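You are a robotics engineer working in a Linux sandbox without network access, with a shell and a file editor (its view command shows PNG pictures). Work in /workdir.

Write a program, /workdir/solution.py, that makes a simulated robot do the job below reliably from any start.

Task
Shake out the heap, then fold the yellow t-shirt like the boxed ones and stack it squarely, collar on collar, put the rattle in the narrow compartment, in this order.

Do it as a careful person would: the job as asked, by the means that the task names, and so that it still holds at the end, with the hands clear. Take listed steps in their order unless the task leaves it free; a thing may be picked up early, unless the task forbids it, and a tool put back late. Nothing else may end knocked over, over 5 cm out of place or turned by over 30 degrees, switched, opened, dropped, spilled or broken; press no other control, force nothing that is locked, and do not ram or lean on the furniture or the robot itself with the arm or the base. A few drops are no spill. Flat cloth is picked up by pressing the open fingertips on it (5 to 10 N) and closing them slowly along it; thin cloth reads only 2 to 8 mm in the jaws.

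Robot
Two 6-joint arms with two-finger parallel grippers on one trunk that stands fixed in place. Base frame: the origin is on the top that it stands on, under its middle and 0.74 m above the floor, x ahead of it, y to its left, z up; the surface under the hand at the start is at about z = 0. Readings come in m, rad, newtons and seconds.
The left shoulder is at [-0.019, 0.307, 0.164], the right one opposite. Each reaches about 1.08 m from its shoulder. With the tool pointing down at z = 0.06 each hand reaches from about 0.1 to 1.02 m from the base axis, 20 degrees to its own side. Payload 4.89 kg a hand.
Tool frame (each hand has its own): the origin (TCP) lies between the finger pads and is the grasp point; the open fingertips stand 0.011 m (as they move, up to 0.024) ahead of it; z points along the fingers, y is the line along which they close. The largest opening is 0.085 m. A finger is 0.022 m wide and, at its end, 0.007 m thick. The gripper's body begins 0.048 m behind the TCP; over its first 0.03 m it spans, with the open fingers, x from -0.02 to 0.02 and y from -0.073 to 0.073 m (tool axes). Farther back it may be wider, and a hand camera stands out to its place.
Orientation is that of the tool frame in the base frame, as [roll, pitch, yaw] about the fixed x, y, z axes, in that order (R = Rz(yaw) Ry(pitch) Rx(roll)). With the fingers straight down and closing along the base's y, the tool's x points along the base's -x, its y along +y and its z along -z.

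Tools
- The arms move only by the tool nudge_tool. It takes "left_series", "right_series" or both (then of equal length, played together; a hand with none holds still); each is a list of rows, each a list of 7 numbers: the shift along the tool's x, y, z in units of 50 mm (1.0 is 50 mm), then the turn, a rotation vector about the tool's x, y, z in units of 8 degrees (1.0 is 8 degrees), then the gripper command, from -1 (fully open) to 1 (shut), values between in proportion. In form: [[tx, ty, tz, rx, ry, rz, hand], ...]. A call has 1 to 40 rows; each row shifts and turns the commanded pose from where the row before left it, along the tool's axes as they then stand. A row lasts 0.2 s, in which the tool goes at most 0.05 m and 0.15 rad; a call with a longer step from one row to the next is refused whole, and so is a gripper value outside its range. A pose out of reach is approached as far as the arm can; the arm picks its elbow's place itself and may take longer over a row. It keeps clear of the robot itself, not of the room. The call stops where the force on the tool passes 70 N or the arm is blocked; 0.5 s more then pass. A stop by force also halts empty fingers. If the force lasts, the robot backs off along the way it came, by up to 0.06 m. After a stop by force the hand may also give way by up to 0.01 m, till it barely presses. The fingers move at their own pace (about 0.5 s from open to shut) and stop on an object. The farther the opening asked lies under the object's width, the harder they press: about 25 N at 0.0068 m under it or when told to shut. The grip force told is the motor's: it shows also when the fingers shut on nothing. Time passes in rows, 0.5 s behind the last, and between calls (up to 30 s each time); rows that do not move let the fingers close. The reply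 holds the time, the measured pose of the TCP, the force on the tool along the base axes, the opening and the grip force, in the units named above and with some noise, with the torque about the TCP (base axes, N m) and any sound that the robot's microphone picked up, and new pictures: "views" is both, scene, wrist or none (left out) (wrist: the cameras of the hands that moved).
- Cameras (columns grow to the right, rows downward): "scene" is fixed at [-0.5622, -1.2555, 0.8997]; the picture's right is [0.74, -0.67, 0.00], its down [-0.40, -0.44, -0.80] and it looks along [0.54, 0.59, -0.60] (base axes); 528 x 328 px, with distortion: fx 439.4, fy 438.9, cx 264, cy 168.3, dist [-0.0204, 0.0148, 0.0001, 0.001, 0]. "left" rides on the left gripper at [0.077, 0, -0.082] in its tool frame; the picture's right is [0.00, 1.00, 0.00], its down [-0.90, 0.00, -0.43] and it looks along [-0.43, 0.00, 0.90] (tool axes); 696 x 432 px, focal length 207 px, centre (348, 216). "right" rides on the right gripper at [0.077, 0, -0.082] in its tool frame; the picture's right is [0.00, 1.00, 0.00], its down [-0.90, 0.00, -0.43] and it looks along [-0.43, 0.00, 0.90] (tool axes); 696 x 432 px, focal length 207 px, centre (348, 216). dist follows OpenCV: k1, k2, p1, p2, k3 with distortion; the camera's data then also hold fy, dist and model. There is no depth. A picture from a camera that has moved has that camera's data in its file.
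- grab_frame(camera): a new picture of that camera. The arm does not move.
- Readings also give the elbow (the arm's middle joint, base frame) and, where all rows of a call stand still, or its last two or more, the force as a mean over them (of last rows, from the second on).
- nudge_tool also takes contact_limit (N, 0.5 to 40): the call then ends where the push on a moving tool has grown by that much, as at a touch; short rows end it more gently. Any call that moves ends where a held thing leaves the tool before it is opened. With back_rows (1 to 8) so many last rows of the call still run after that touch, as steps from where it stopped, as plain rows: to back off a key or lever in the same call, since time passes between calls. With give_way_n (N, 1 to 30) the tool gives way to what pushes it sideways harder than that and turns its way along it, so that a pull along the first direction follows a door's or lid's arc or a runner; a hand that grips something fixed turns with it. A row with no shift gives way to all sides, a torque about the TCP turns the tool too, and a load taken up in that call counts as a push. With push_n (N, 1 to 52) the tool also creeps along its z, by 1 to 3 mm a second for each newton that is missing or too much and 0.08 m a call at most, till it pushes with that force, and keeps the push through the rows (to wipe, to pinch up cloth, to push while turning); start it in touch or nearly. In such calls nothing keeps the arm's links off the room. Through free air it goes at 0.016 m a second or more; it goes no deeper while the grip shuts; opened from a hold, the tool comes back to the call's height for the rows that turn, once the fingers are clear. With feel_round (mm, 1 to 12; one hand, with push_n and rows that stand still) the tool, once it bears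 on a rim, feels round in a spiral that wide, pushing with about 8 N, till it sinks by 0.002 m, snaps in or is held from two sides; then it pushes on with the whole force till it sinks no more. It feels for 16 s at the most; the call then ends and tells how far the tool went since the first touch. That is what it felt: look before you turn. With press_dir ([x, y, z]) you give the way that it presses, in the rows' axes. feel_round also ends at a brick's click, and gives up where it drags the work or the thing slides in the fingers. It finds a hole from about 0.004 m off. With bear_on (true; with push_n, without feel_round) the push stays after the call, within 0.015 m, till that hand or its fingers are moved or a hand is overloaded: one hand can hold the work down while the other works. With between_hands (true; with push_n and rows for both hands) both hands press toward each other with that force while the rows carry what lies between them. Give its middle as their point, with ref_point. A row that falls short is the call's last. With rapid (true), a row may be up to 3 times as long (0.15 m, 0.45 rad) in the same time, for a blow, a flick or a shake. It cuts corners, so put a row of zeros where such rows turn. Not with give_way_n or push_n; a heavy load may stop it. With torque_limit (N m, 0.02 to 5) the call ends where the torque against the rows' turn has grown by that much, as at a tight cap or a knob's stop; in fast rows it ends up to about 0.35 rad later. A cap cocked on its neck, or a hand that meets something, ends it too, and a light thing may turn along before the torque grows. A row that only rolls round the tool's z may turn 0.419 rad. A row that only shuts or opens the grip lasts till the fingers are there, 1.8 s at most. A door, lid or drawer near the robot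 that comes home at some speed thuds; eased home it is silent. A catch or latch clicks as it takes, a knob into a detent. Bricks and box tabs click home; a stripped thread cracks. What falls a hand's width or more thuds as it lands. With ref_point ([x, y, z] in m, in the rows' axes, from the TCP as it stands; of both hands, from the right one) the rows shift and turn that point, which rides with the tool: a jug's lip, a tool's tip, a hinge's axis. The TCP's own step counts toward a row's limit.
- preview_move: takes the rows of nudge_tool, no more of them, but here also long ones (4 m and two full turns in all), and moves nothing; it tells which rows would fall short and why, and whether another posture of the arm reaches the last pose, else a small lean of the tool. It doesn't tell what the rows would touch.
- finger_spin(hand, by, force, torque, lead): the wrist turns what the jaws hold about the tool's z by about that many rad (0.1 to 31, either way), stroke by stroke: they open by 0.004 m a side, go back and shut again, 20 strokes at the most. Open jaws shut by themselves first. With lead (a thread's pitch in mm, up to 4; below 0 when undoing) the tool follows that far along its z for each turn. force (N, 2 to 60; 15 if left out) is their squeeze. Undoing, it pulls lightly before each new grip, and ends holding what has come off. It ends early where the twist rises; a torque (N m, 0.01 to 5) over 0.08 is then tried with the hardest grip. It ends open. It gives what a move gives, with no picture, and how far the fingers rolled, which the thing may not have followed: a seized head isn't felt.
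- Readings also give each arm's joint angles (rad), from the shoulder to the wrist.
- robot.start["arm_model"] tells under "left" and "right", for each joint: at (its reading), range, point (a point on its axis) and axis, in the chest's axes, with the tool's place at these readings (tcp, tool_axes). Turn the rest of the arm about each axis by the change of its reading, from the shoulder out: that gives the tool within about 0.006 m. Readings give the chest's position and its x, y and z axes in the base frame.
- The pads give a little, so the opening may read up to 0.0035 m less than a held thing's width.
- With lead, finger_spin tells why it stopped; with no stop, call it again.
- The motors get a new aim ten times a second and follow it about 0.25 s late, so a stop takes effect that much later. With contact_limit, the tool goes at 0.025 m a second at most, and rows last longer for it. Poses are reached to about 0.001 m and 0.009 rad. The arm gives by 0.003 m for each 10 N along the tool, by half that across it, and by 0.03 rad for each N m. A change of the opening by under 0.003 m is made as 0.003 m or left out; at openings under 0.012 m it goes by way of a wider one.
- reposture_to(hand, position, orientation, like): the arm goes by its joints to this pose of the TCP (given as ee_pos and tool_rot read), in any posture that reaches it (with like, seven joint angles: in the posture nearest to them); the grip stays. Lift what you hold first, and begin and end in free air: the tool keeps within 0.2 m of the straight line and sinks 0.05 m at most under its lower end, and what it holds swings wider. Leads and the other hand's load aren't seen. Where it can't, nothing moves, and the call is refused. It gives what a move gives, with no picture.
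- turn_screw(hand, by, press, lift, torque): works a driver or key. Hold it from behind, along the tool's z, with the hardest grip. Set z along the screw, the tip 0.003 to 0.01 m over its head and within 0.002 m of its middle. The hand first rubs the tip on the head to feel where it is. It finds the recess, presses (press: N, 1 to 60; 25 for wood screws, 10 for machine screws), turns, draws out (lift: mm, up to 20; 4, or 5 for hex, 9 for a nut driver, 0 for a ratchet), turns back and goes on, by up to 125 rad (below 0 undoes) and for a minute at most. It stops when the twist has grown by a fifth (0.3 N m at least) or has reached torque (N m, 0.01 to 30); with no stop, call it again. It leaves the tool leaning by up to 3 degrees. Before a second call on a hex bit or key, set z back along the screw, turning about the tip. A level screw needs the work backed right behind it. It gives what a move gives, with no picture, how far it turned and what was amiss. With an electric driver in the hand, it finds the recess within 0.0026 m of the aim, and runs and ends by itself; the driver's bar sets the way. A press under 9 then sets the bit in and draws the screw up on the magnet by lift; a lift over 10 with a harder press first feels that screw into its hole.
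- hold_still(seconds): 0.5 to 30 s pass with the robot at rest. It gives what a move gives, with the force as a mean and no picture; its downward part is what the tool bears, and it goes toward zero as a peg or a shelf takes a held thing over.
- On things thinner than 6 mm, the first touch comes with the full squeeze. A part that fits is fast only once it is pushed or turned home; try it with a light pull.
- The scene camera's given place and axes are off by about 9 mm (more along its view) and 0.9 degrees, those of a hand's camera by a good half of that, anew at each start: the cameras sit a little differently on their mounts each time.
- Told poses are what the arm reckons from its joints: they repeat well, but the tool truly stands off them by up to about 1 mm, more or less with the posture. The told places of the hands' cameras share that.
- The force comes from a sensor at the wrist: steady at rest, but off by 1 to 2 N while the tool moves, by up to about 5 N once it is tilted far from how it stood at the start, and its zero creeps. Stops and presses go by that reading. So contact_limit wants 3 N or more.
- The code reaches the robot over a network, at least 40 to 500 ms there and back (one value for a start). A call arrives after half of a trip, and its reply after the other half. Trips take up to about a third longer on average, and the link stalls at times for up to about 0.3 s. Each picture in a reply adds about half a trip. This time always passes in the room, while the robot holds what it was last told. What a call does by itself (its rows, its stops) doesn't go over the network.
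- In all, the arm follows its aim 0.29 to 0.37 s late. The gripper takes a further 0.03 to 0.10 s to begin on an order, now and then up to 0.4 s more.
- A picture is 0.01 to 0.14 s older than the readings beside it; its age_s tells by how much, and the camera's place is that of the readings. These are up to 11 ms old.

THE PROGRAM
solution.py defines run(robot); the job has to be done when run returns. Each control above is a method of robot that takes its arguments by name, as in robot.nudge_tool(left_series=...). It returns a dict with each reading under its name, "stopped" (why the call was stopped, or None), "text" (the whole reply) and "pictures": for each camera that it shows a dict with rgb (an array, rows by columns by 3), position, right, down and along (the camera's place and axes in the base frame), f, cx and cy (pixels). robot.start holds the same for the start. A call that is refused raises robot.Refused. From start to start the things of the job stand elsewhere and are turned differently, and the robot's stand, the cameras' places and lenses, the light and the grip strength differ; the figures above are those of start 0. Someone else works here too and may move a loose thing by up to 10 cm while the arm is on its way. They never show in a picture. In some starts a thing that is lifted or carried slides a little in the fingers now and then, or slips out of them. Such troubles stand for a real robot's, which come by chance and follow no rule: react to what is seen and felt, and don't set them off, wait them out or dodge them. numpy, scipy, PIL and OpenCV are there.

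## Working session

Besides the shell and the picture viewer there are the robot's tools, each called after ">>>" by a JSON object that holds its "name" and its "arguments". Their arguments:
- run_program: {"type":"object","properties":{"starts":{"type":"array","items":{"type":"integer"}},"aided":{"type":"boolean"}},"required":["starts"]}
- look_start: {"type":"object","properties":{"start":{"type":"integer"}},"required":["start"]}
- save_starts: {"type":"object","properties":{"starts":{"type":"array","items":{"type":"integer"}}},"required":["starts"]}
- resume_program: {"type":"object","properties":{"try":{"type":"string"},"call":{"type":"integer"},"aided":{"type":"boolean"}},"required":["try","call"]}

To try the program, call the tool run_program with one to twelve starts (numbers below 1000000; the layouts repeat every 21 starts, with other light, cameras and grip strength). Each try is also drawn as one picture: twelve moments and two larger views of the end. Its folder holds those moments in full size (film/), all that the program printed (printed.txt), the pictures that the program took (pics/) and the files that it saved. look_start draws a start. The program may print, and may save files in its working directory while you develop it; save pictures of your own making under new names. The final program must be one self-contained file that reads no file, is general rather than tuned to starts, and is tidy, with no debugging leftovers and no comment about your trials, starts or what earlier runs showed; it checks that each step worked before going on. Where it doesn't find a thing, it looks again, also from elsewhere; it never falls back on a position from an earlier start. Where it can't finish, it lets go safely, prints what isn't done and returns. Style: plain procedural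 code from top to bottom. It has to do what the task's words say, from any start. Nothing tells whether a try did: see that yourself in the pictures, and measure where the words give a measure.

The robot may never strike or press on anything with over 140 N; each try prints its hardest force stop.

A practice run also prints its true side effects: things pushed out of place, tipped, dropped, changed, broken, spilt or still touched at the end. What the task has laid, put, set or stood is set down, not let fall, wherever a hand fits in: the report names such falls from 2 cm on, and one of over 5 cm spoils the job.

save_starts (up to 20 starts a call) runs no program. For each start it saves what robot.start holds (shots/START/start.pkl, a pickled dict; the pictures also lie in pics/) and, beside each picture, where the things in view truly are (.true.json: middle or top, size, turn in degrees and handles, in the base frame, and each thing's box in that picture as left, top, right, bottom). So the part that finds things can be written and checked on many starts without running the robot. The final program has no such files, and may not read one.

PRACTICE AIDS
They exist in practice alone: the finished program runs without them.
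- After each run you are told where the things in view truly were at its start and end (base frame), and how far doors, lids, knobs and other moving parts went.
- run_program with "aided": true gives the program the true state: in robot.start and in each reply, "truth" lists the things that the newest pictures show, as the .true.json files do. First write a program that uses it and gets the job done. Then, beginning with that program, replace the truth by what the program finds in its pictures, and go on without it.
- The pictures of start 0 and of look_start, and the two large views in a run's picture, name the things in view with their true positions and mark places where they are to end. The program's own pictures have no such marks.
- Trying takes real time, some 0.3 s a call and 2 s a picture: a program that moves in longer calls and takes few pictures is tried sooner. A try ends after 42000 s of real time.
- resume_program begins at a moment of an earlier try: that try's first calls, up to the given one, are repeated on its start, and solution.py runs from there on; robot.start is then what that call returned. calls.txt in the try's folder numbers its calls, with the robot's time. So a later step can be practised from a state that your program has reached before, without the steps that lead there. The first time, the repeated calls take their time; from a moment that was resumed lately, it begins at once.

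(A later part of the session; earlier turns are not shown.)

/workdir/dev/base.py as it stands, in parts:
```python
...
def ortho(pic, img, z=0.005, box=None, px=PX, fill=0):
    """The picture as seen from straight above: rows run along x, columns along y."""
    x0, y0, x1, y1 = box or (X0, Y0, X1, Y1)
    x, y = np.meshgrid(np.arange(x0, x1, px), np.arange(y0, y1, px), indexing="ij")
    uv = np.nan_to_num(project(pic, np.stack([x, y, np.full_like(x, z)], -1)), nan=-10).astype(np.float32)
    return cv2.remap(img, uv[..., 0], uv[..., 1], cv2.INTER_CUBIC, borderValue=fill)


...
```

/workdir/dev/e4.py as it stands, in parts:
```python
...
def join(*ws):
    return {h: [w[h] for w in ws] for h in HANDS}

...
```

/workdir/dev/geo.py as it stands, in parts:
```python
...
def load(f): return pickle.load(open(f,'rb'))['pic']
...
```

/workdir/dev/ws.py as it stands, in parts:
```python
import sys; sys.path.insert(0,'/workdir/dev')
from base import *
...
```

>>> {"name": "run_program", "arguments": {"starts": [0,1,2,3,4,5,6,7,8,9,10,11], "aided": true}}

```text
start 0: the program crashed; ended at 22 s after 7 calls; force stops 0; side effects: none; picture: runs/006_start0/film.png
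truly, at the start (base frame, m): yellow t-shirt middle [0.573, -0.659, 0.028], its own corners (two of the hem, then the upper outer ends) [[0.508, -0.649, 0.002], [0.547, -0.732, 0.002], [0.581, -0.755, 0.001], [0.519, -0.583, 0.001]], the middle of its top edge [0.674, -0.667, 0.002], 20% lying open; rattle middle [0.109, -0.004, 0.016], turned -118.0 degrees; narrow compartment top [0.045, -0.776, 0.004], turned -90.0 degrees
truly, at the end (base frame, m): yellow t-shirt middle [0.428, -0.064, 0.013], its own corners (two of the hem, then the upper outer ends) [[0.439, -0.093, 0.002], [0.386, -0.282, 0.005], [0.407, -0.249, 0.007], [0.411, 0.132, 0.013]], the middle of its top edge [0.476, -0.058, 0.002], 38% lying open; rattle middle [0.109, -0.004, 0.016], turned -118.0 degrees; narrow compartment top [0.045, -0.776, 0.004], turned -90.0 degrees
truly, parts that move: light switch rocker turns from -7 (shut) to 7 (open) degrees: 7 at the start, 7 to 7 on the way, 7 at the end
T0 1798640998.4078677
move 7 rows t=2.3 dt=2.3 real 11  l [0.419 0.28  0.25 ] e=0.001 w=0.0852 F=[-0.2, -0.2, 0.3] r [ 0.55  -0.659  0.2  ] e=0.000 w=0.0852 F=[-0.5, 1.8, 0.3]
move 6 rows t=4.7 dt=2.4 real 11  r [ 0.497 -0.597  0.13 ] e=0.000 w=0.0456 F=[0.3, 0.4, 1.2]
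move 24 rows t=10.6 dt=5.9 real 328  r [ 0.36  -0.36   0.599] e=0.001 w=0.0045 F=[-0.2, 1.0, -0.7]
move 8 rows t=13.3 dt=2.7 real 122  r [ 0.36  -0.36   0.601] e=0.001 w=0.0045 F=[-0.4, 0.1, -0.5]
move 26 rows t=19.5 dt=6.2 real 272  r [0.418 0.1   0.2  ] e=0.002 w=0.0447 F=[0.1, 0.8, 0.6] l [0.42 0.38 0.25] e=0.000 w=0.0852 F=[-0.2, -0.3, 0.1]
move 5 rows t=21.4 dt=1.9 real 6  l [0.419 0.28  0.25 ] e=0.001 w=0.0852 F=[-0.2, 0.7, 0.5] r [ 0.47  -0.05   0.331] e=0.001 w=0.0849 F=[-1.2, 2.0, 0.2]
   TRUTH {'centre': [0.428, -0.064, 0.013], 'top_z': 0.038, 'own_corners': [[0.439, -0.093, 0.002], [0.386, -0.282, 0.005], [0.407, -0.249, 0.007], [0.411, 0.132, 0.013]], 'lies_open': 0.38, 'neck': [0.476, -0.058, 0.002]}
option [0.43 0.15] [ 0.405 -0.26 ] ang 87 {'left': -76.29082004239308, 'right': 77.95039997054246} clear 0.027 room left row 22
Traceback (most recent call last):
  File "solution.py", line 345, in run
    two_hand(a, b, (da, db), 0.33, 0.56)
    ~~~~~~~~^^^^^^^^^^^^^^^^^^^^^^^^^^^^
  File "solution.py", line 307, in two_hand
    move({"right": [((*pr, 0.3), down(0))]})
    ~~~~^^^^^^^^^^^^^^^^^^^^^^^^^^^^^^^^^^^^
  File "solution.py", line 181, in move
    t0, s0 = time.time(), S["last"]["t"]
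                          ~~~~~~~~~^^^^^
KeyError: 't'

start 1: the program crashed; ended at 23 s after 7 calls; force stops 0; side effects: none; picture: runs/006_start1/film.png
truly, at the start (base frame, m): yellow t-shirt middle [0.552, -0.71, 0.028], its own corners (two of the hem, then the upper outer ends) [[0.496, -0.676, 0.002], [0.5, -0.767, 0.002], [0.522, -0.802, 0.001], [0.532, -0.619, 0.001]], the middle of its top edge [0.642, -0.757, 0.002], 20% lying open; rattle middle [0.03, 0.112, 0.016], turned -144.0 degrees; narrow compartment top [0.007, -0.677, 0.004], turned -100.0 degrees; folded red t-shirt middle [0.177, -0.708, 0.035], turned -99.0 degrees
truly, at the end (base frame, m): yellow t-shirt middle [0.431, -0.047, 0.013], its own corners (two of the hem, then the upper outer ends) [[0.431, -0.048, 0.002], [0.399, -0.273, 0.006], [0.422, -0.23, 0.001], [0.408, 0.118, 0.025]], the middle of its top edge [0.466, -0.036, 0.002], 37% lying open; rattle middle [0.03, 0.112, 0.016], turned -144.0 degrees; narrow compartment top [0.007, -0.677, 0.004], turned -100.0 degrees
truly, parts that move: light switch rocker turns from -7 (shut) to 7 (open) degrees: 7 at the start, 7 to 7 on the way, 7 at the end
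T0 1798640956.962405
move 7 rows t=2.4 dt=2.4 real 13  l [0.42 0.28 0.25] e=0.001 w=0.0852 F=[0.7, -0.4, 0.2] r [ 0.55  -0.71   0.199] e=0.001 w=0.0852 F=[-0.2, -0.1, -0.2]
move 8 rows t=5.5 dt=3.1 real 13  r [ 0.506 -0.624  0.131] e=0.001 w=0.0452 F=[-0.2, -0.1, 0.2]
move 24 rows t=11.5 dt=6.0 real 290  r [ 0.36 -0.36  0.6 ] e=0.000 w=0.0040 F=[-0.1, -0.1, -1.1]
move 8 rows t=14.2 dt=2.7 real 125  r [ 0.361 -0.36   0.6  ] e=0.001 w=0.0040 F=[-0.6, -0.3, -0.5]
move 26 rows t=20.6 dt=6.4 real 274  r [0.418 0.101 0.202] e=0.003 w=0.0452 F=[0.1, 0.0, -0.1] l [0.42 0.38 0.25] e=0.001 w=0.0852 F=[0.1, -0.1, -0.3]
move 5 rows t=22.6 dt=2.0 real 9  l [0.42 0.28 0.25] e=0.000 w=0.0852 F=[0.0, 0.3, 0.2] r [ 0.471 -0.049  0.331] e=0.001 w=0.0852 F=[-0.5, -0.1, -0.3]
   TRUTH {'centre': [0.431, -0.047, 0.013], 'top_z': 0.041, 'own_corners': [[0.431, -0.048, 0.002], [0.399, -0.273, 0.006], [0.422, -0.23, 0.001], [0.408, 0.118, 0.025]], 'lies_open': 0.37, 'neck': [0.466, -0.036, 0.002]}
option [0.432 0.151] [ 0.41  -0.253] ang 87 {'left': -69.54849200526826, 'right': 77.44211912657474} clear 0.027 room left row 21
Traceback (most recent call last):
  File "solution.py", line 345, in run
    two_hand(a, b, (da, db), 0.33, 0.56)
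    ~~~~~~~~^^^^^^^^^^^^^^^^^^^^^^^^^^^^
  File "solution.py", line 307, in two_hand
    move({"right": [((*pr, 0.3), down(0))]})
    ~~~~^^^^^^^^^^^^^^^^^^^^^^^^^^^^^^^^^^^^
  File "solution.py", line 181, in move
    t0, s0 = time.time(), S["last"]["t"]
                          ~~~~~~~~~^^^^^
KeyError: 't'

start 2: the program crashed; ended at 21 s after 7 calls; force stops 0; side effects: none; picture: runs/006_start2/film.png
truly, at the start (base frame, m): yellow t-shirt middle [0.553, -0.654, 0.028], its own corners (two of the hem, then the upper outer ends) [[0.49, -0.635, 0.002], [0.519, -0.723, 0.002], [0.549, -0.75, 0.001], [0.51, -0.571, 0.001]], the middle of its top edge [0.653, -0.674, 0.002], 20% lying open; rattle middle [0.047, 0.137, 0.016], turned -155.0 degrees; narrow compartment top [0.067, -0.681, 0.004], turned -91.0 degrees; folded red t-shirt middle [0.24, -0.688, 0.035], turned -91.0 degrees; folded green t-shirt middle [0.247, -0.688, 0.014], turned -92.0 degrees; keepsake box middle [0.205, -0.685, 0.015], turned -91.0 degrees
truly, at the end (base frame, m): yellow t-shirt middle [0.426, -0.051, 0.013], its own corners (two of the hem, then the upper outer ends) [[0.425, -0.056, 0.002], [0.418, -0.273, 0.008], [0.416, -0.239, 0.008], [0.424, 0.104, 0.026]], the middle of its top edge [0.458, -0.011, 0.002], 37% lying open; rattle middle [0.047, 0.137, 0.016], turned -155.0 degrees; narrow compartment top [0.067, -0.681, 0.004], turned -91.0 degrees
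T0 1798641005.8573494
move 8 rows t=2.4 dt=2.4 real 12  l [0.42  0.28  0.249] e=0.001 w=0.0853 F=[0.0, -0.6, -0.3] r [ 0.55  -0.655  0.2  ] e=0.001 w=0.0853 F=[0.3, 0.1, 1.2]
move 7 rows t=4.6 dt=2.2 real 10  r [ 0.485 -0.584  0.13 ] e=0.000 w=0.0452 F=[-0.3, 0.0, 0.0]
move 24 rows t=10.3 dt=5.7 real 326  r [ 0.36  -0.357  0.599] e=0.003 w=0.0040 F=[-0.8, -0.3, -0.6]
move 8 rows t=12.7 dt=2.4 real 106  r [ 0.36 -0.36  0.6 ] e=0.000 w=0.0040 F=[0.0, -0.2, -0.9]
move 26 rows t=18.6 dt=5.9 real 277  r [0.419 0.098 0.2  ] e=0.002 w=0.0452 F=[0.0, 0.5, -0.6] l [0.419 0.38  0.251] e=0.001 w=0.0853 F=[-0.5, -0.8, 0.0]
move 5 rows t=20.5 dt=1.9 real 7  l [0.42 0.28 0.25] e=0.000 w=0.0853 F=[-0.5, -0.4, -0.1] r [ 0.471 -0.049  0.33 ] e=0.001 w=0.0853 F=[0.1, 0.4, 1.5]
   TRUTH {'centre': [0.426, -0.051, 0.013], 'top_z': 0.034, 'own_corners': [[0.425, -0.056, 0.002], [0.418, -0.273, 0.008], [0.416, -0.239, 0.008], [0.424, 0.104, 0.026]], 'lies_open': 0.37, 'neck': [0.458, -0.011, 0.002]}
option [0.418 0.16 ] [ 0.418 -0.251] ang 90 {'left': -76.59943426927953, 'right': 93.58036077570227} clear 0.028 room left row 23
Traceback (most recent call last):
  File "solution.py", line 345, in run
    two_hand(a, b, (da, db), 0.33, 0.56)
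    ~~~~~~~~^^^^^^^^^^^^^^^^^^^^^^^^^^^^
  File "solution.py", line 307, in two_hand
    move({"right": [((*pr, 0.3), down(0))]})
    ~~~~^^^^^^^^^^^^^^^^^^^^^^^^^^^^^^^^^^^^
  File "solution.py", line 181, in move
    t0, s0 = time.time(), S["last"]["t"]
                          ~~~~~~~~~^^^^^
KeyError: 't'

start 3: the program crashed; ended at 21 s after 7 calls; force stops 0; side effects: none; picture: runs/006_start3/film.png
truly, at the start (base frame, m): yellow t-shirt middle [0.579, -0.75, 0.028], its own corners (two of the hem, then the upper outer ends) [[0.513, -0.755, 0.002], [0.571, -0.827, 0.002], [0.608, -0.842, 0.001], [0.509, -0.688, 0.001]], the middle of its top edge [0.679, -0.735, 0.002], 21% lying open; rattle middle [0.102, 0.063, 0.016], turned -127.0 degrees; narrow compartment top [0.071, -0.673, 0.004], turned -109.0 degrees; folded red t-shirt middle [0.233, -0.732, 0.035], turned -109.0 degrees; folded green t-shirt middle [0.239, -0.732, 0.014], turned -110.0 degrees; keepsake box middle [0.201, -0.718, 0.015], turned -109.0 degrees
truly, at the end (base frame, m): yellow t-shirt middle [0.442, -0.056, 0.013], its own corners (two of the hem, then the upper outer ends) [[0.475, -0.094, 0.006], [0.368, -0.271, 0.002], [0.444, -0.239, 0.013], [0.437, 0.132, 0.011]], the middle of its top edge [0.449, -0.048, 0.002], 40% lying open; rattle middle [0.102, 0.063, 0.016], turned -127.0 degrees; narrow compartment top [0.071, -0.673, 0.004], turned -109.0 degrees
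T0 1798641002.6873786
move 8 rows t=2.5 dt=2.5 real 13  l [0.419 0.28  0.25 ] e=0.001 w=0.0851 F=[0.5, -0.2, -0.5] r [ 0.55 -0.75  0.2 ] e=0.000 w=0.0851 F=[-0.5, 0.3, -0.7]
move 4 rows t=4.4 dt=1.9 real 8  r [ 0.491 -0.708  0.13 ] e=0.001 w=0.0456 F=[-1.1, -0.3, -0.2]
move 25 rows t=10.3 dt=5.9 real 346  r [ 0.359 -0.36   0.6  ] e=0.001 w=0.0031 F=[-1.2, 0.1, 0.1]
move 8 rows t=12.9 dt=2.6 real 140  r [ 0.361 -0.36   0.6  ] e=0.001 w=0.0031 F=[-0.4, 0.1, -0.3]
move 26 rows t=18.9 dt=6.0 real 262  r [0.42  0.097 0.198] e=0.003 w=0.0448 F=[-0.8, 0.1, -0.8] l [0.42 0.38 0.25] e=0.000 w=0.0851 F=[0.0, -0.1, -0.3]
move 5 rows t=20.8 dt=1.9 real 4  l [0.42 0.28 0.25] e=0.001 w=0.0851 F=[0.0, 0.3, -0.6] r [ 0.47 -0.05  0.33] e=0.001 w=0.0848 F=[-0.7, -0.1, -0.4]
   TRUTH {'centre': [0.442, -0.056, 0.013], 'top_z': 0.039, 'own_corners': [[0.475, -0.094, 0.006], [0.368, -0.271, 0.002], [0.444, -0.239, 0.013], [0.437, 0.132, 0.011]], 'lies_open': 0.4, 'neck': [0.449, -0.048, 0.002]}
option [0.429 0.141] [ 0.377 -0.24 ] ang 82 {'left': -57.55023417641223, 'right': 74.42775682903402} clear 0.027 room left row 21
Traceback (most recent call last):
  File "solution.py", line 345, in run
    two_hand(a, b, (da, db), 0.33, 0.56)
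    ~~~~~~~~^^^^^^^^^^^^^^^^^^^^^^^^^^^^
  File "solution.py", line 307, in two_hand
    move({"right": [((*pr, 0.3), down(0))]})
    ~~~~^^^^^^^^^^^^^^^^^^^^^^^^^^^^^^^^^^^^
  File "solution.py", line 181, in move
    t0, s0 = time.time(), S["last"]["t"]
                          ~~~~~~~~~^^^^^
KeyError: 't'

start 4: the program crashed; ended at 23 s after 7 calls; force stops 0; side effects: none; picture: runs/006_start4/film.png
truly, at the start (base frame, m): yellow t-shirt middle [0.559, -0.668, 0.028], its own corners (two of the hem, then the upper outer ends) [[0.5, -0.64, 0.002], [0.513, -0.731, 0.002], [0.54, -0.763, 0.001], [0.529, -0.58, 0.001]], the middle of its top edge [0.654, -0.704, 0.002], 20% lying open; rattle middle [0.108, -0.035, 0.016], turned -104.0 degrees; narrow compartment top [0.046, -0.728, 0.004], turned -101.0 degrees
truly, at the end (base frame, m): yellow t-shirt middle [0.429, -0.05, 0.015], its own corners (two of the hem, then the upper outer ends) [[0.456, -0.044, 0.001], [0.376, -0.262, 0.004], [0.42, -0.235, 0.009], [0.422, 0.108, 0.028]], the middle of its top edge [0.466, -0.039, 0.002], 34% lying open; rattle middle [0.108, -0.035, 0.016], turned -104.0 degrees; narrow compartment top [0.046, -0.728, 0.004], turned -101.0 degrees
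truly, parts that move: light switch rocker turns from -7 (shut) to 7 (open) degrees: 7 at the start, 7 to 7 on the way, 7 at the end
T0 1798641000.803357
move 8 rows t=2.4 dt=2.4 real 13  l [0.42  0.28  0.249] e=0.001 w=0.0851 F=[-0.2, -0.4, 0.0] r [ 0.55  -0.668  0.2  ] e=0.000 w=0.0851 F=[-0.1, 0.3, 0.5]
move 8 rows t=5.1 dt=2.7 real 12  r [ 0.502 -0.588  0.13 ] e=0.001 w=0.0448 F=[0.0, -0.3, 0.6]
move 24 rows t=11.0 dt=5.9 real 287  r [ 0.359 -0.36   0.6  ] e=0.001 w=0.0052 F=[-0.2, 0.4, -1.1]
move 8 rows t=14.1 dt=3.1 real 138  r [ 0.36 -0.36  0.6 ] e=0.000 w=0.0036 F=[0.0, 0.1, -0.9]
move 26 rows t=20.2 dt=6.1 real 275  r [0.418 0.1   0.2  ] e=0.002 w=0.0448 F=[0.2, 0.3, -0.4] l [0.42 0.38 0.25] e=0.000 w=0.0851 F=[0.0, -0.4, 0.0]
move 5 rows t=22.1 dt=1.9 real 15  l [0.421 0.28  0.25 ] e=0.001 w=0.0851 F=[0.0, 0.5, -0.2] r [ 0.47 -0.05  0.33] e=0.001 w=0.0848 F=[0.0, 0.3, 0.0]
   TRUTH {'centre': [0.429, -0.05, 0.015], 'top_z': 0.041, 'own_corners': [[0.456, -0.044, 0.001], [0.376, -0.262, 0.004], [0.42, -0.235, 0.009], [0.422, 0.108, 0.028]], 'lies_open': 0.34, 'neck': [0.466, -0.039, 0.002]}
option [0.423 0.149] [ 0.392 -0.24 ] ang 85 {'left': -54.95398206328804, 'right': 69.87467153823127} clear 0.027 room left row 21
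Traceback (most recent call last):
  File "solution.py", line 345, in run
    two_hand(a, b, (da, db), 0.33, 0.56)
    ~~~~~~~~^^^^^^^^^^^^^^^^^^^^^^^^^^^^
  File "solution.py", line 307, in two_hand
    move({"right": [((*pr, 0.3), down(0))]})
    ~~~~^^^^^^^^^^^^^^^^^^^^^^^^^^^^^^^^^^^^
  File "solution.py", line 181, in move
    t0, s0 = time.time(), S["last"]["t"]
                          ~~~~~~~~~^^^^^
KeyError: 't'

start 5: the program crashed; ended at 22 s after 7 calls; force stops 0; side effects: none; picture: runs/006_start5/film.png
truly, at the start (base frame, m): yellow t-shirt middle [0.52, -0.647, 0.028], its own corners (two of the hem, then the upper outer ends) [[0.456, -0.633, 0.002], [0.489, -0.718, 0.002], [0.521, -0.744, 0.001], [0.472, -0.567, 0.001]], the middle of its top edge [0.621, -0.663, 0.002], 21% lying open; rattle middle [0.059, 0.137, 0.016], turned -73.0 degrees; narrow compartment top [0.077, -0.684, 0.004], turned -86.0 degrees; folded red t-shirt middle [0.25, -0.673, 0.035], turned -85.0 degrees; folded green t-shirt middle [0.259, -0.668, 0.014], turned -86.0 degrees; keepsake box middle [0.214, -0.674, 0.015], turned -86.0 degrees
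truly, at the end (base frame, m): yellow t-shirt middle [0.43, -0.048, 0.013], its own corners (two of the hem, then the upper outer ends) [[0.437, -0.035, 0.002], [0.388, -0.269, 0.009], [0.409, -0.232, 0.001], [0.404, 0.122, 0.013]], the middle of its top edge [0.474, -0.043, 0.002], 38% lying open; rattle middle [0.059, 0.137, 0.016], turned -73.0 degrees; narrow compartment top [0.077, -0.684, 0.004], turned -86.0 degrees
T0 1798640999.6874685
move 8 rows t=2.4 dt=2.4 real 12  l [0.419 0.28  0.25 ] e=0.001 w=0.0853 F=[-0.1, -0.1, -0.1] r [ 0.52  -0.647  0.2  ] e=0.001 w=0.0853 F=[0.5, 0.8, 1.4]
move 6 rows t=4.8 dt=2.4 real 11  r [ 0.449 -0.58   0.13 ] e=0.001 w=0.0457 F=[0.1, -0.3, 1.2]
move 24 rows t=10.8 dt=6.0 real 313  r [ 0.361 -0.358  0.6  ] e=0.002 w=0.0043 F=[0.1, -0.7, -0.5]
move 8 rows t=13.3 dt=2.5 real 111  r [ 0.359 -0.36   0.6  ] e=0.001 w=0.0043 F=[0.1, -0.1, -0.2]
move 26 rows t=19.5 dt=6.2 real 283  r [0.421 0.102 0.202] e=0.002 w=0.0446 F=[0.2, 0.0, -0.1] l [0.42 0.38 0.25] e=0.001 w=0.0853 F=[-0.4, -0.9, -0.7]
move 5 rows t=21.6 dt=2.1 real 8  l [0.42 0.28 0.25] e=0.000 w=0.0853 F=[0.5, 0.1, -0.6] r [ 0.47 -0.05  0.33] e=0.001 w=0.0850 F=[0.8, 1.0, 0.6]
   TRUTH {'centre': [0.43, -0.048, 0.013], 'top_z': 0.04, 'own_corners': [[0.437, -0.035, 0.002], [0.388, -0.269, 0.009], [0.409, -0.232, 0.001], [0.404, 0.122, 0.013]], 'lies_open': 0.38, 'neck': [0.474, -0.043, 0.002]}
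option [0.419 0.151] [ 0.397 -0.24 ] ang 87 {'left': -70.67881834028904, 'right': 77.70073787475008} clear 0.027 room left row 21
Traceback (most recent call last):
  File "solution.py", line 345, in run
    two_hand(a, b, (da, db), 0.33, 0.56)
    ~~~~~~~~^^^^^^^^^^^^^^^^^^^^^^^^^^^^
  File "solution.py", line 307, in two_hand
    move({"right": [((*pr, 0.3), down(0))]})
    ~~~~^^^^^^^^^^^^^^^^^^^^^^^^^^^^^^^^^^^^
  File "solution.py", line 181, in move
    t0, s0 = time.time(), S["last"]["t"]
                          ~~~~~~~~~^^^^^
KeyError: 't'

start 6: the program crashed; ended at 22 s after 7 calls; force stops 0; side effects: none; picture: runs/006_start6/film.png
truly, at the start (base frame, m): yellow t-shirt middle [0.483, -0.837, 0.028], its own corners (two of the hem, then the upper outer ends) [[0.417, -0.841, 0.002], [0.473, -0.914, 0.002], [0.51, -0.93, 0.001], [0.414, -0.774, 0.001]], the middle of its top edge [0.584, -0.824, 0.002], 20% lying open; rattle middle [0.006, -0.093, 0.016], turned 16.0 degrees; narrow compartment top [0.037, -0.811, 0.004], turned -83.0 degrees; folded red t-shirt middle [0.208, -0.792, 0.035], turned -82.0 degrees; folded green t-shirt middle [0.217, -0.785, 0.014], turned -84.0 degrees
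truly, at the end (base frame, m): yellow t-shirt middle [0.433, -0.04, 0.014], its own corners (two of the hem, then the upper outer ends) [[0.448, -0.038, 0.002], [0.391, -0.262, 0.007], [0.404, -0.225, 0.008], [0.429, 0.109, 0.016]], the middle of its top edge [0.468, -0.032, 0.002], 37% lying open; rattle middle [0.006, -0.093, 0.016], turned 16.0 degrees; narrow compartment top [0.037, -0.811, 0.004], turned -83.0 degrees
truly, parts that move: light switch rocker turns from -7 (shut) to 7 (open) degrees: 7 at the start, 7 to 7 on the way, 7 at the end
T0 1798641001.444876
move 7 rows t=2.2 dt=2.2 real 11  l [0.419 0.28  0.249] e=0.001 w=0.0851 F=[0.3, -0.1, -0.3] r [ 0.482 -0.837  0.2  ] e=0.001 w=0.0851 F=[-2.5, 0.4, 1.4]
move 5 rows t=4.0 dt=1.8 real 8  r [ 0.396 -0.792  0.13 ] e=0.001 w=0.0453 F=[-0.4, 0.0, 0.7]
move 26 rows t=10.8 dt=6.8 real 385  r [ 0.361 -0.36   0.599] e=0.001 w=0.0032 F=[-0.8, -0.3, 0.2]
move 8 rows t=13.1 dt=2.3 real 112  r [ 0.36  -0.359  0.601] e=0.001 w=0.0032 F=[0.1, 0.0, 0.4]
move 26 rows t=19.8 dt=6.7 real 255  r [0.42  0.1   0.199] e=0.001 w=0.0449 F=[0.1, -0.7, 0.9] l [0.42  0.38  0.251] e=0.001 w=0.0851 F=[-0.5, 0.0, -0.2]
move 5 rows t=21.6 dt=1.8 real 4  l [0.421 0.28  0.249] e=0.001 w=0.0851 F=[-0.4, 1.2, -0.1] r [ 0.471 -0.051  0.33 ] e=0.001 w=0.0851 F=[-1.8, 1.2, 1.3]
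   TRUTH {'centre': [0.433, -0.04, 0.014], 'top_z': 0.04, 'own_corners': [[0.448, -0.038, 0.002], [0.391, -0.262, 0.007], [0.404, -0.225, 0.008], [0.429, 0.109, 0.016]], 'lies_open': 0.37, 'neck': [0.468, -0.032, 0.002]}
option [0.438 0.161] [ 0.396 -0.253] ang 84 {'left': -78.12614492816601, 'right': 70.05619918447377} clear 0.028 room left row 22
Traceback (most recent call last):
  File "solution.py", line 345, in run
    two_hand(a, b, (da, db), 0.33, 0.56)
    ~~~~~~~~^^^^^^^^^^^^^^^^^^^^^^^^^^^^
  File "solution.py", line 307, in two_hand
    move({"right": [((*pr, 0.3), down(0))]})
    ~~~~^^^^^^^^^^^^^^^^^^^^^^^^^^^^^^^^^^^^
  File "solution.py", line 181, in move
    t0, s0 = time.time(), S["last"]["t"]
                          ~~~~~~~~~^^^^^
KeyError: 't'

start 7: the program crashed; ended at 23 s after 7 calls; force stops 0; side effects: none; picture: runs/006_start7/film.png
truly, at the start (base frame, m): yellow t-shirt middle [0.504, -0.647, 0.028], its own corners (two of the hem, then the upper outer ends) [[0.439, -0.64, 0.002], [0.481, -0.721, 0.002], [0.515, -0.743, 0.001], [0.447, -0.573, 0.001]], the middle of its top edge [0.606, -0.651, 0.002], 20% lying open; narrow compartment top [-0.011, -0.714, 0.004], turned -77.0 degrees
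truly, at the end (base frame, m): yellow t-shirt middle [0.43, -0.055, 0.014], its own corners (two of the hem, then the upper outer ends) [[0.444, -0.053, 0.002], [0.373, -0.272, 0.007], [0.41, -0.236, 0.007], [0.422, 0.094, 0.017]], the middle of its top edge [0.478, -0.051, 0.002], 38% lying open; narrow compartment top [-0.011, -0.714, 0.004], turned -77.0 degrees
T0 1798640958.731842
move 8 rows t=2.6 dt=2.6 real 13  l [0.419 0.28  0.249] e=0.001 w=0.0853 F=[-0.1, -0.9, 0.3] r [ 0.504 -0.648  0.2  ] e=0.001 w=0.0853 F=[-0.5, 0.7, 1.3]
move 6 rows t=5.1 dt=2.5 real 12  r [ 0.425 -0.587  0.131] e=0.001 w=0.0455 F=[0.8, -0.2, 0.2]
move 24 rows t=11.1 dt=6.0 real 301  r [ 0.362 -0.359  0.6  ] e=0.002 w=0.0039 F=[-0.4, 0.1, -1.1]
move 8 rows t=13.7 dt=2.6 real 128  r [ 0.36 -0.36  0.6 ] e=0.000 w=0.0039 F=[-0.1, -0.3, -1.3]
move 26 rows t=19.9 dt=6.2 real 272  r [0.419 0.102 0.202] e=0.003 w=0.0452 F=[-0.1, 0.4, 0.1] l [0.42 0.38 0.25] e=0.000 w=0.0853 F=[0.3, -0.9, 0.6]
move 5 rows t=21.9 dt=2.0 real 12  l [0.42 0.28 0.25] e=0.000 w=0.0853 F=[0.0, 0.5, -0.2] r [ 0.472 -0.05   0.33 ] e=0.002 w=0.0853 F=[-0.3, 1.5, 0.7]
   TRUTH {'centre': [0.43, -0.055, 0.014], 'top_z': 0.041, 'own_corners': [[0.444, -0.053, 0.002], [0.373, -0.272, 0.007], [0.41, -0.236, 0.007], [0.422, 0.094, 0.017]], 'lies_open': 0.38, 'neck': [0.478, -0.051, 0.002]}
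option [0.43  0.149] [ 0.375 -0.248] ang 82 {'left': -77.76477241710091, 'right': 74.036254641673} clear 0.027 room left row 23
Traceback (most recent call last):
  File "solution.py", line 345, in run
    two_hand(a, b, (da, db), 0.33, 0.56)
    ~~~~~~~~^^^^^^^^^^^^^^^^^^^^^^^^^^^^
  File "solution.py", line 307, in two_hand
    move({"right": [((*pr, 0.3), down(0))]})
    ~~~~^^^^^^^^^^^^^^^^^^^^^^^^^^^^^^^^^^^^
  File "solution.py", line 181, in move
    t0, s0 = time.time(), S["last"]["t"]
                          ~~~~~~~~~^^^^^
KeyError: 't'

start 8: the program crashed; ended at 23 s after 7 calls; force stops 0; side effects: none; picture: runs/006_start8/film.png
truly, at the start (base frame, m): yellow t-shirt middle [0.572, -0.634, 0.028], its own corners (two of the hem, then the upper outer ends) [[0.514, -0.602, 0.002], [0.522, -0.693, 0.002], [0.546, -0.727, 0.001], [0.547, -0.543, 0.001]], the middle of its top edge [0.664, -0.676, 0.002], 21% lying open; rattle middle [0.073, 0.144, 0.016], turned -3.0 degrees; narrow compartment top [0.03, -0.685, 0.004], turned -91.0 degrees; folded red t-shirt middle [0.203, -0.69, 0.035], turned -90.0 degrees; folded green t-shirt middle [0.21, -0.69, 0.014], turned -92.0 degrees; light switch rocker middle [0.734, -0.8, 0.403], turned to 7.0 degrees (shut -7.0, open 7.0); keepsake box middle [0.167, -0.688, 0.015], turned -91.0 degrees
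truly, at the end (base frame, m): yellow t-shirt middle [0.43, -0.053, 0.013], its own corners (two of the hem, then the upper outer ends) [[0.441, -0.044, 0.001], [0.392, -0.275, 0.006], [0.416, -0.228, 0.013], [0.42, 0.105, 0.025]], the middle of its top edge [0.474, -0.044, 0.002], 38% lying open; rattle middle [0.073, 0.144, 0.016], turned -3.0 degrees; narrow compartment top [0.03, -0.685, 0.004], turned -91.0 degrees
truly, parts that move: light switch rocker turns from -7 (shut) to 7 (open) degrees: 7 at the start, 7 to 7 on the way, 7 at the end
T0 1798640959.2879915
move 8 rows t=2.4 dt=2.4 real 12  l [0.419 0.28  0.25 ] e=0.001 w=0.0850 F=[0.3, -0.5, -0.3] r [ 0.55  -0.634  0.2  ] e=0.001 w=0.0850 F=[0.5, 0.1, -0.3]
move 8 rows t=5.2 dt=2.8 real 12  r [ 0.522 -0.55   0.13 ] e=0.001 w=0.0449 F=[0.5, -0.2, 0.2]
move 24 rows t=11.2 dt=6.0 real 299  r [ 0.36  -0.359  0.6  ] e=0.001 w=0.0031 F=[0.1, -0.6, -1.0]
move 8 rows t=13.8 dt=2.6 real 126  r [ 0.36  -0.36   0.601] e=0.001 w=0.0031 F=[0.0, -0.1, -1.3]
move 26 rows t=20.0 dt=6.2 real 275  r [0.42  0.099 0.199] e=0.001 w=0.0452 F=[0.1, -0.3, -0.1] l [0.42  0.38  0.249] e=0.001 w=0.0850 F=[0.2, -0.2, -0.1]
move 5 rows t=22.0 dt=2.0 real 17  l [0.42 0.28 0.25] e=0.000 w=0.0850 F=[0.1, 0.7, -0.2] r [ 0.471 -0.049  0.33 ] e=0.001 w=0.0846 F=[-0.1, 0.0, -0.8]
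   TRUTH {'centre': [0.43, -0.053, 0.013], 'top_z': 0.039, 'own_corners': [[0.441, -0.044, 0.001], [0.392, -0.275, 0.006], [0.416, -0.228, 0.013], [0.42, 0.105, 0.025]], 'lies_open': 0.38, 'neck': [0.474, -0.044, 0.002]}
option [0.424 0.164] [ 0.404 -0.251] ang 87 {'left': -52.81808313292862, 'right': 77.1689304855523} clear 0.028 room left row 21
Traceback (most recent call last):
  File "solution.py", line 345, in run
    two_hand(a, b, (da, db), 0.33, 0.56)
    ~~~~~~~~^^^^^^^^^^^^^^^^^^^^^^^^^^^^
  File "solution.py", line 307, in two_hand
    move({"right": [((*pr, 0.3), down(0))]})
    ~~~~^^^^^^^^^^^^^^^^^^^^^^^^^^^^^^^^^^^^
  File "solution.py", line 181, in move
    t0, s0 = time.time(), S["last"]["t"]
                          ~~~~~~~~~^^^^^
KeyError: 't'

start 9: the program crashed; ended at 20 s after 7 calls; force stops 0; side effects: none; picture: runs/006_start9/film.png
truly, at the start (base frame, m): yellow t-shirt middle [0.548, -0.707, 0.028], its own corners (two of the hem, then the upper outer ends) [[0.483, -0.701, 0.002], [0.526, -0.782, 0.002], [0.561, -0.803, 0.001], [0.49, -0.634, 0.001]], the middle of its top edge [0.65, -0.71, 0.002], 21% lying open; rattle middle [0.065, 0.129, 0.016], turned -1.0 degrees; narrow compartment top [0.028, -0.685, 0.004], turned -91.0 degrees; folded red t-shirt middle [0.2, -0.69, 0.035], turned -90.0 degrees; folded green t-shirt middle [0.208, -0.689, 0.014], turned -91.0 degrees; keepsake box middle [0.165, -0.687, 0.015], turned -91.0 degrees
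truly, at the end (base frame, m): yellow t-shirt middle [0.436, -0.061, 0.014], its own corners (two of the hem, then the upper outer ends) [[0.463, -0.063, 0.002], [0.363, -0.265, 0.002], [0.412, -0.217, 0.011], [0.434, 0.128, 0.01]], the middle of its top edge [0.469, -0.06, 0.002], 39% lying open; rattle middle [0.065, 0.129, 0.016], turned -1.0 degrees; narrow compartment top [0.028, -0.685, 0.004], turned -91.0 degrees
T0 1798640959.7302666
move 8 rows t=2.4 dt=2.4 real 11  l [0.419 0.279 0.25 ] e=0.001 w=0.0853 F=[-0.3, 0.0, 0.2] r [ 0.548 -0.707  0.2  ] e=0.000 w=0.0853 F=[-0.7, 0.1, -0.6]
move 6 rows t=4.4 dt=2.0 real 9  r [ 0.469 -0.649  0.13 ] e=0.001 w=0.0447 F=[0.1, -0.5, 0.8]
move 24 rows t=10.0 dt=5.6 real 294  r [ 0.362 -0.36   0.6  ] e=0.002 w=0.0053 F=[-1.1, 0.2, -0.3]
move 8 rows t=12.4 dt=2.4 real 114  r [ 0.36 -0.36  0.6 ] e=0.000 w=0.0035 F=[-0.5, -0.2, -0.8]
move 26 rows t=18.4 dt=6.0 real 271  r [0.422 0.097 0.198] e=0.004 w=0.0447 F=[-0.5, -0.2, 0.1] l [0.42  0.38  0.249] e=0.001 w=0.0853 F=[0.2, 0.1, -0.3]
move 5 rows t=20.1 dt=1.7 real 10  l [0.42 0.28 0.25] e=0.000 w=0.0853 F=[-0.2, 0.1, -0.1] r [ 0.47 -0.05  0.33] e=0.001 w=0.0853 F=[-0.4, 0.0, 0.0]
   TRUTH {'centre': [0.436, -0.061, 0.014], 'top_z': 0.043, 'own_corners': [[0.463, -0.063, 0.002], [0.363, -0.265, 0.002], [0.412, -0.217, 0.011], [0.434, 0.128, 0.01]], 'lies_open': 0.39, 'neck': [0.469, -0.06, 0.002]}
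option [0.426 0.147] [ 0.368 -0.251] ang 82 {'left': -57.04861125725205, 'right': 72.88902753550269} clear 0.027 room left row 22
Traceback (most recent call last):
  File "solution.py", line 345, in run
    two_hand(a, b, (da, db), 0.33, 0.56)
    ~~~~~~~~^^^^^^^^^^^^^^^^^^^^^^^^^^^^
  File "solution.py", line 307, in two_hand
    move({"right": [((*pr, 0.3), down(0))]})
    ~~~~^^^^^^^^^^^^^^^^^^^^^^^^^^^^^^^^^^^^
  File "solution.py", line 181, in move
    t0, s0 = time.time(), S["last"]["t"]
                          ~~~~~~~~~^^^^^
KeyError: 't'

start 10: the program crashed; ended at 21 s after 7 calls; force stops 0; side effects: none; picture: runs/006_start10/film.png
truly, at the start (base frame, m): yellow t-shirt middle [0.56, -0.681, 0.028], its own corners (two of the hem, then the upper outer ends) [[0.5, -0.655, 0.002], [0.516, -0.745, 0.002], [0.542, -0.776, 0.001], [0.528, -0.593, 0.001]], the middle of its top edge [0.656, -0.716, 0.002], 20% lying open; narrow compartment top [0.078, -0.667, 0.004], turned -90.0 degrees; light switch rocker middle [0.734, -0.85, 0.403], turned to 7.0 degrees (shut -7.0, open 7.0); folded red t-shirt middle [0.251, -0.669, 0.035], turned -89.0 degrees; folded green t-shirt middle [0.258, -0.667, 0.014], turned -91.0 degrees; keepsake box middle [0.215, -0.667, 0.015], turned -90.0 degrees
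truly, at the end (base frame, m): yellow t-shirt middle [0.43, -0.054, 0.014], its own corners (two of the hem, then the upper outer ends) [[0.448, -0.048, 0.007], [0.374, -0.27, 0.007], [0.413, -0.223, 0.015], [0.413, 0.104, 0.019]], the middle of its top edge [0.478, -0.051, 0.002], 38% lying open; rattle middle [0.1, 0.11, 0.016], turned -103.0 degrees; narrow compartment top [0.078, -0.667, 0.004], turned -90.0 degrees
truly, parts that move: light switch rocker turns from -7 (shut) to 7 (open) degrees: 7 at the start, 7 to 7 on the way, 7 at the end
T0 1798640958.4216027
move 7 rows t=2.4 dt=2.4 real 11  l [0.419 0.28  0.25 ] e=0.001 w=0.0851 F=[-0.2, -0.1, -0.3] r [ 0.549 -0.681  0.2  ] e=0.001 w=0.0851 F=[0.5, 1.6, 0.6]
move 8 rows t=4.9 dt=2.5 real 11  r [ 0.504 -0.6    0.13 ] e=0.001 w=0.0452 F=[0.2, -0.3, 0.1]
move 24 rows t=10.6 dt=5.7 real 314  r [ 0.36 -0.36  0.6 ] e=0.001 w=0.0030 F=[-0.1, 0.0, -0.9]
move 8 rows t=13.1 dt=2.5 real 122  r [ 0.36 -0.36  0.6 ] e=0.000 w=0.0030 F=[0.0, 0.0, -0.6]
move 26 rows t=19.1 dt=6.0 real 286  r [0.42  0.101 0.201] e=0.001 w=0.0448 F=[-0.2, 0.4, -0.2] l [0.421 0.38  0.251] e=0.001 w=0.0851 F=[0.1, -0.3, 0.0]
move 5 rows t=20.9 dt=1.8 real 11  l [0.419 0.28  0.249] e=0.001 w=0.0851 F=[0.1, 0.3, -0.2] r [ 0.47  -0.05   0.331] e=0.001 w=0.0851 F=[0.7, 1.4, 0.1]
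   TRUTH {'centre': [0.43, -0.054, 0.014], 'top_z': 0.041, 'own_corners': [[0.448, -0.048, 0.007], [0.374, -0.27, 0.007], [0.413, -0.223, 0.015], [0.413, 0.104, 0.019]], 'lies_open': 0.38, 'neck': [0.478, -0.051, 0.002]}
option [0.432 0.133] [ 0.378 -0.25 ] ang 82 {'left': -79.94190294929427, 'right': 85.0907256766817} clear 0.027 room left row 23
Traceback (most recent call last):
  File "solution.py", line 345, in run
    two_hand(a, b, (da, db), 0.33, 0.56)
    ~~~~~~~~^^^^^^^^^^^^^^^^^^^^^^^^^^^^
  File "solution.py", line 307, in two_hand
    move({"right": [((*pr, 0.3), down(0))]})
    ~~~~^^^^^^^^^^^^^^^^^^^^^^^^^^^^^^^^^^^^
  File "solution.py", line 181, in move
    t0, s0 = time.time(), S["last"]["t"]
                          ~~~~~~~~~^^^^^
KeyError: 't'

start 11: the program crashed; ended at 23 s after 7 calls; force stops 0; side effects: none; picture: runs/006_start11/film.png
truly, at the start (base frame, m): yellow t-shirt middle [0.545, -0.575, 0.028], its own corners (two of the hem, then the upper outer ends) [[0.488, -0.543, 0.002], [0.495, -0.635, 0.002], [0.518, -0.668, 0.001], [0.522, -0.485, 0.001]], the middle of its top edge [0.637, -0.619, 0.002], 20% lying open; rattle middle [0.045, 0.112, 0.016], turned 24.0 degrees; narrow compartment top [0.049, -0.659, 0.004], turned -88.0 degrees; folded red t-shirt middle [0.222, -0.654, 0.035], turned -87.0 degrees; folded green t-shirt middle [0.231, -0.651, 0.014], turned -88.0 degrees; keepsake box middle [0.186, -0.654, 0.015], turned -88.0 degrees
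truly, at the end (base frame, m): yellow t-shirt middle [0.433, -0.062, 0.013], its own corners (two of the hem, then the upper outer ends) [[0.432, -0.068, 0.001], [0.385, -0.279, 0.01], [0.417, -0.248, 0.001], [0.417, 0.11, 0.019]], the middle of its top edge [0.484, -0.057, 0.002], 39% lying open; rattle middle [0.045, 0.112, 0.016], turned 24.0 degrees; narrow compartment top [0.049, -0.659, 0.004], turned -88.0 degrees
T0 1798640958.9387205
move 8 rows t=2.5 dt=2.5 real 12  l [0.42  0.28  0.249] e=0.001 w=0.0851 F=[-0.1, -0.2, 0.2] r [ 0.545 -0.575  0.2  ] e=0.000 w=0.0851 F=[-0.5, -1.1, 0.6]
move 8 rows t=5.4 dt=2.9 real 12  r [ 0.496 -0.49   0.13 ] e=0.001 w=0.0452 F=[-0.7, 0.3, 0.3]
move 24 rows t=11.4 dt=6.0 real 299  r [ 0.361 -0.36   0.599] e=0.002 w=0.0043 F=[-0.3, 0.4, -0.6]
move 8 rows t=14.1 dt=2.7 real 128  r [ 0.36  -0.36   0.601] e=0.001 w=0.0043 F=[0.0, 0.1, -0.8]
move 26 rows t=20.3 dt=6.2 real 290  r [0.421 0.099 0.2  ] e=0.001 w=0.0448 F=[-0.2, 0.3, 0.5] l [0.42  0.381 0.25 ] e=0.001 w=0.0851 F=[0.2, -0.5, -0.4]
move 5 rows t=22.3 dt=2.0 real 9  l [0.419 0.28  0.25 ] e=0.001 w=0.0851 F=[0.1, 0.4, -0.7] r [ 0.471 -0.05   0.33 ] e=0.001 w=0.0848 F=[-0.1, -0.8, 0.3]
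   TRUTH {'centre': [0.433, -0.062, 0.013], 'top_z': 0.038, 'own_corners': [[0.432, -0.068, 0.001], [0.385, -0.279, 0.01], [0.417, -0.248, 0.001], [0.417, 0.11, 0.019]], 'lies_open': 0.39, 'neck': [0.484, -0.057, 0.002]}
option [0.428 0.142] [ 0.395 -0.259] ang 85 {'left': -57.9359755450341, 'right': 78.63701464695546} clear 0.027 room left row 22
Traceback (most recent call last):
  File "solution.py", line 345, in run
    two_hand(a, b, (da, db), 0.33, 0.56)
    ~~~~~~~~^^^^^^^^^^^^^^^^^^^^^^^^^^^^
  File "solution.py", line 307, in two_hand
    move({"right": [((*pr, 0.3), down(0))]})
    ~~~~^^^^^^^^^^^^^^^^^^^^^^^^^^^^^^^^^^^^
  File "solution.py", line 181, in move
    t0, s0 = time.time(), S["last"]["t"]
                          ~~~~~~~~~^^^^^
KeyError: 't'
```

```bash
cd /workdir; cat > dev/ov.py <<'EOF'
import sys; sys.path.insert(0,'/workdir/dev')
from base import *
from PIL import Image
# ov.py out cols px x0 y0 x1 y1 files
out,cols,px=sys.argv[1],int(sys.argv[2]),float(sys.argv[3]); box=tuple(map(float,sys.argv[4:8])); ims=[]
for f in sys.argv[8:]:
    d=pickle.load(open(f,'rb')); im=ortho(d['pic'],d['pic']['rgb'],0.006,box,px).copy()
    for t in d.get('truth') or []:
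        if t['name'].startswith('yellow'):
            for q,c in zip(t['own_corners']+[t['neck']],[(0,0,255),(0,160,255),(255,0,0),(255,0,255),(0,200,0)]):
                cv2.circle(im,(int((q[1]-box[1])/px),int((q[0]-box[0])/px)),3,c,1)
    cv2.putText(im,'/'.join(f.split('/')[-2:])[:-4],(3,12),0,0.4,(0,0,160)); ims.append(im)
while len(ims)%cols: ims.append(ims[0]*0)
Image.fromarray(np.vstack([np.hstack(ims[i:i+cols]) for i in range(0,len(ims),cols)])).save(out)
EOF
python3 dev/ov.py v/a.png 3 0.001 0.29 -0.32 0.57 0.21 runs/006_start{0,1,2,3,4,5,6,7,8,9,10,11}/p*_one.pkl
```

```text
(no output)
```

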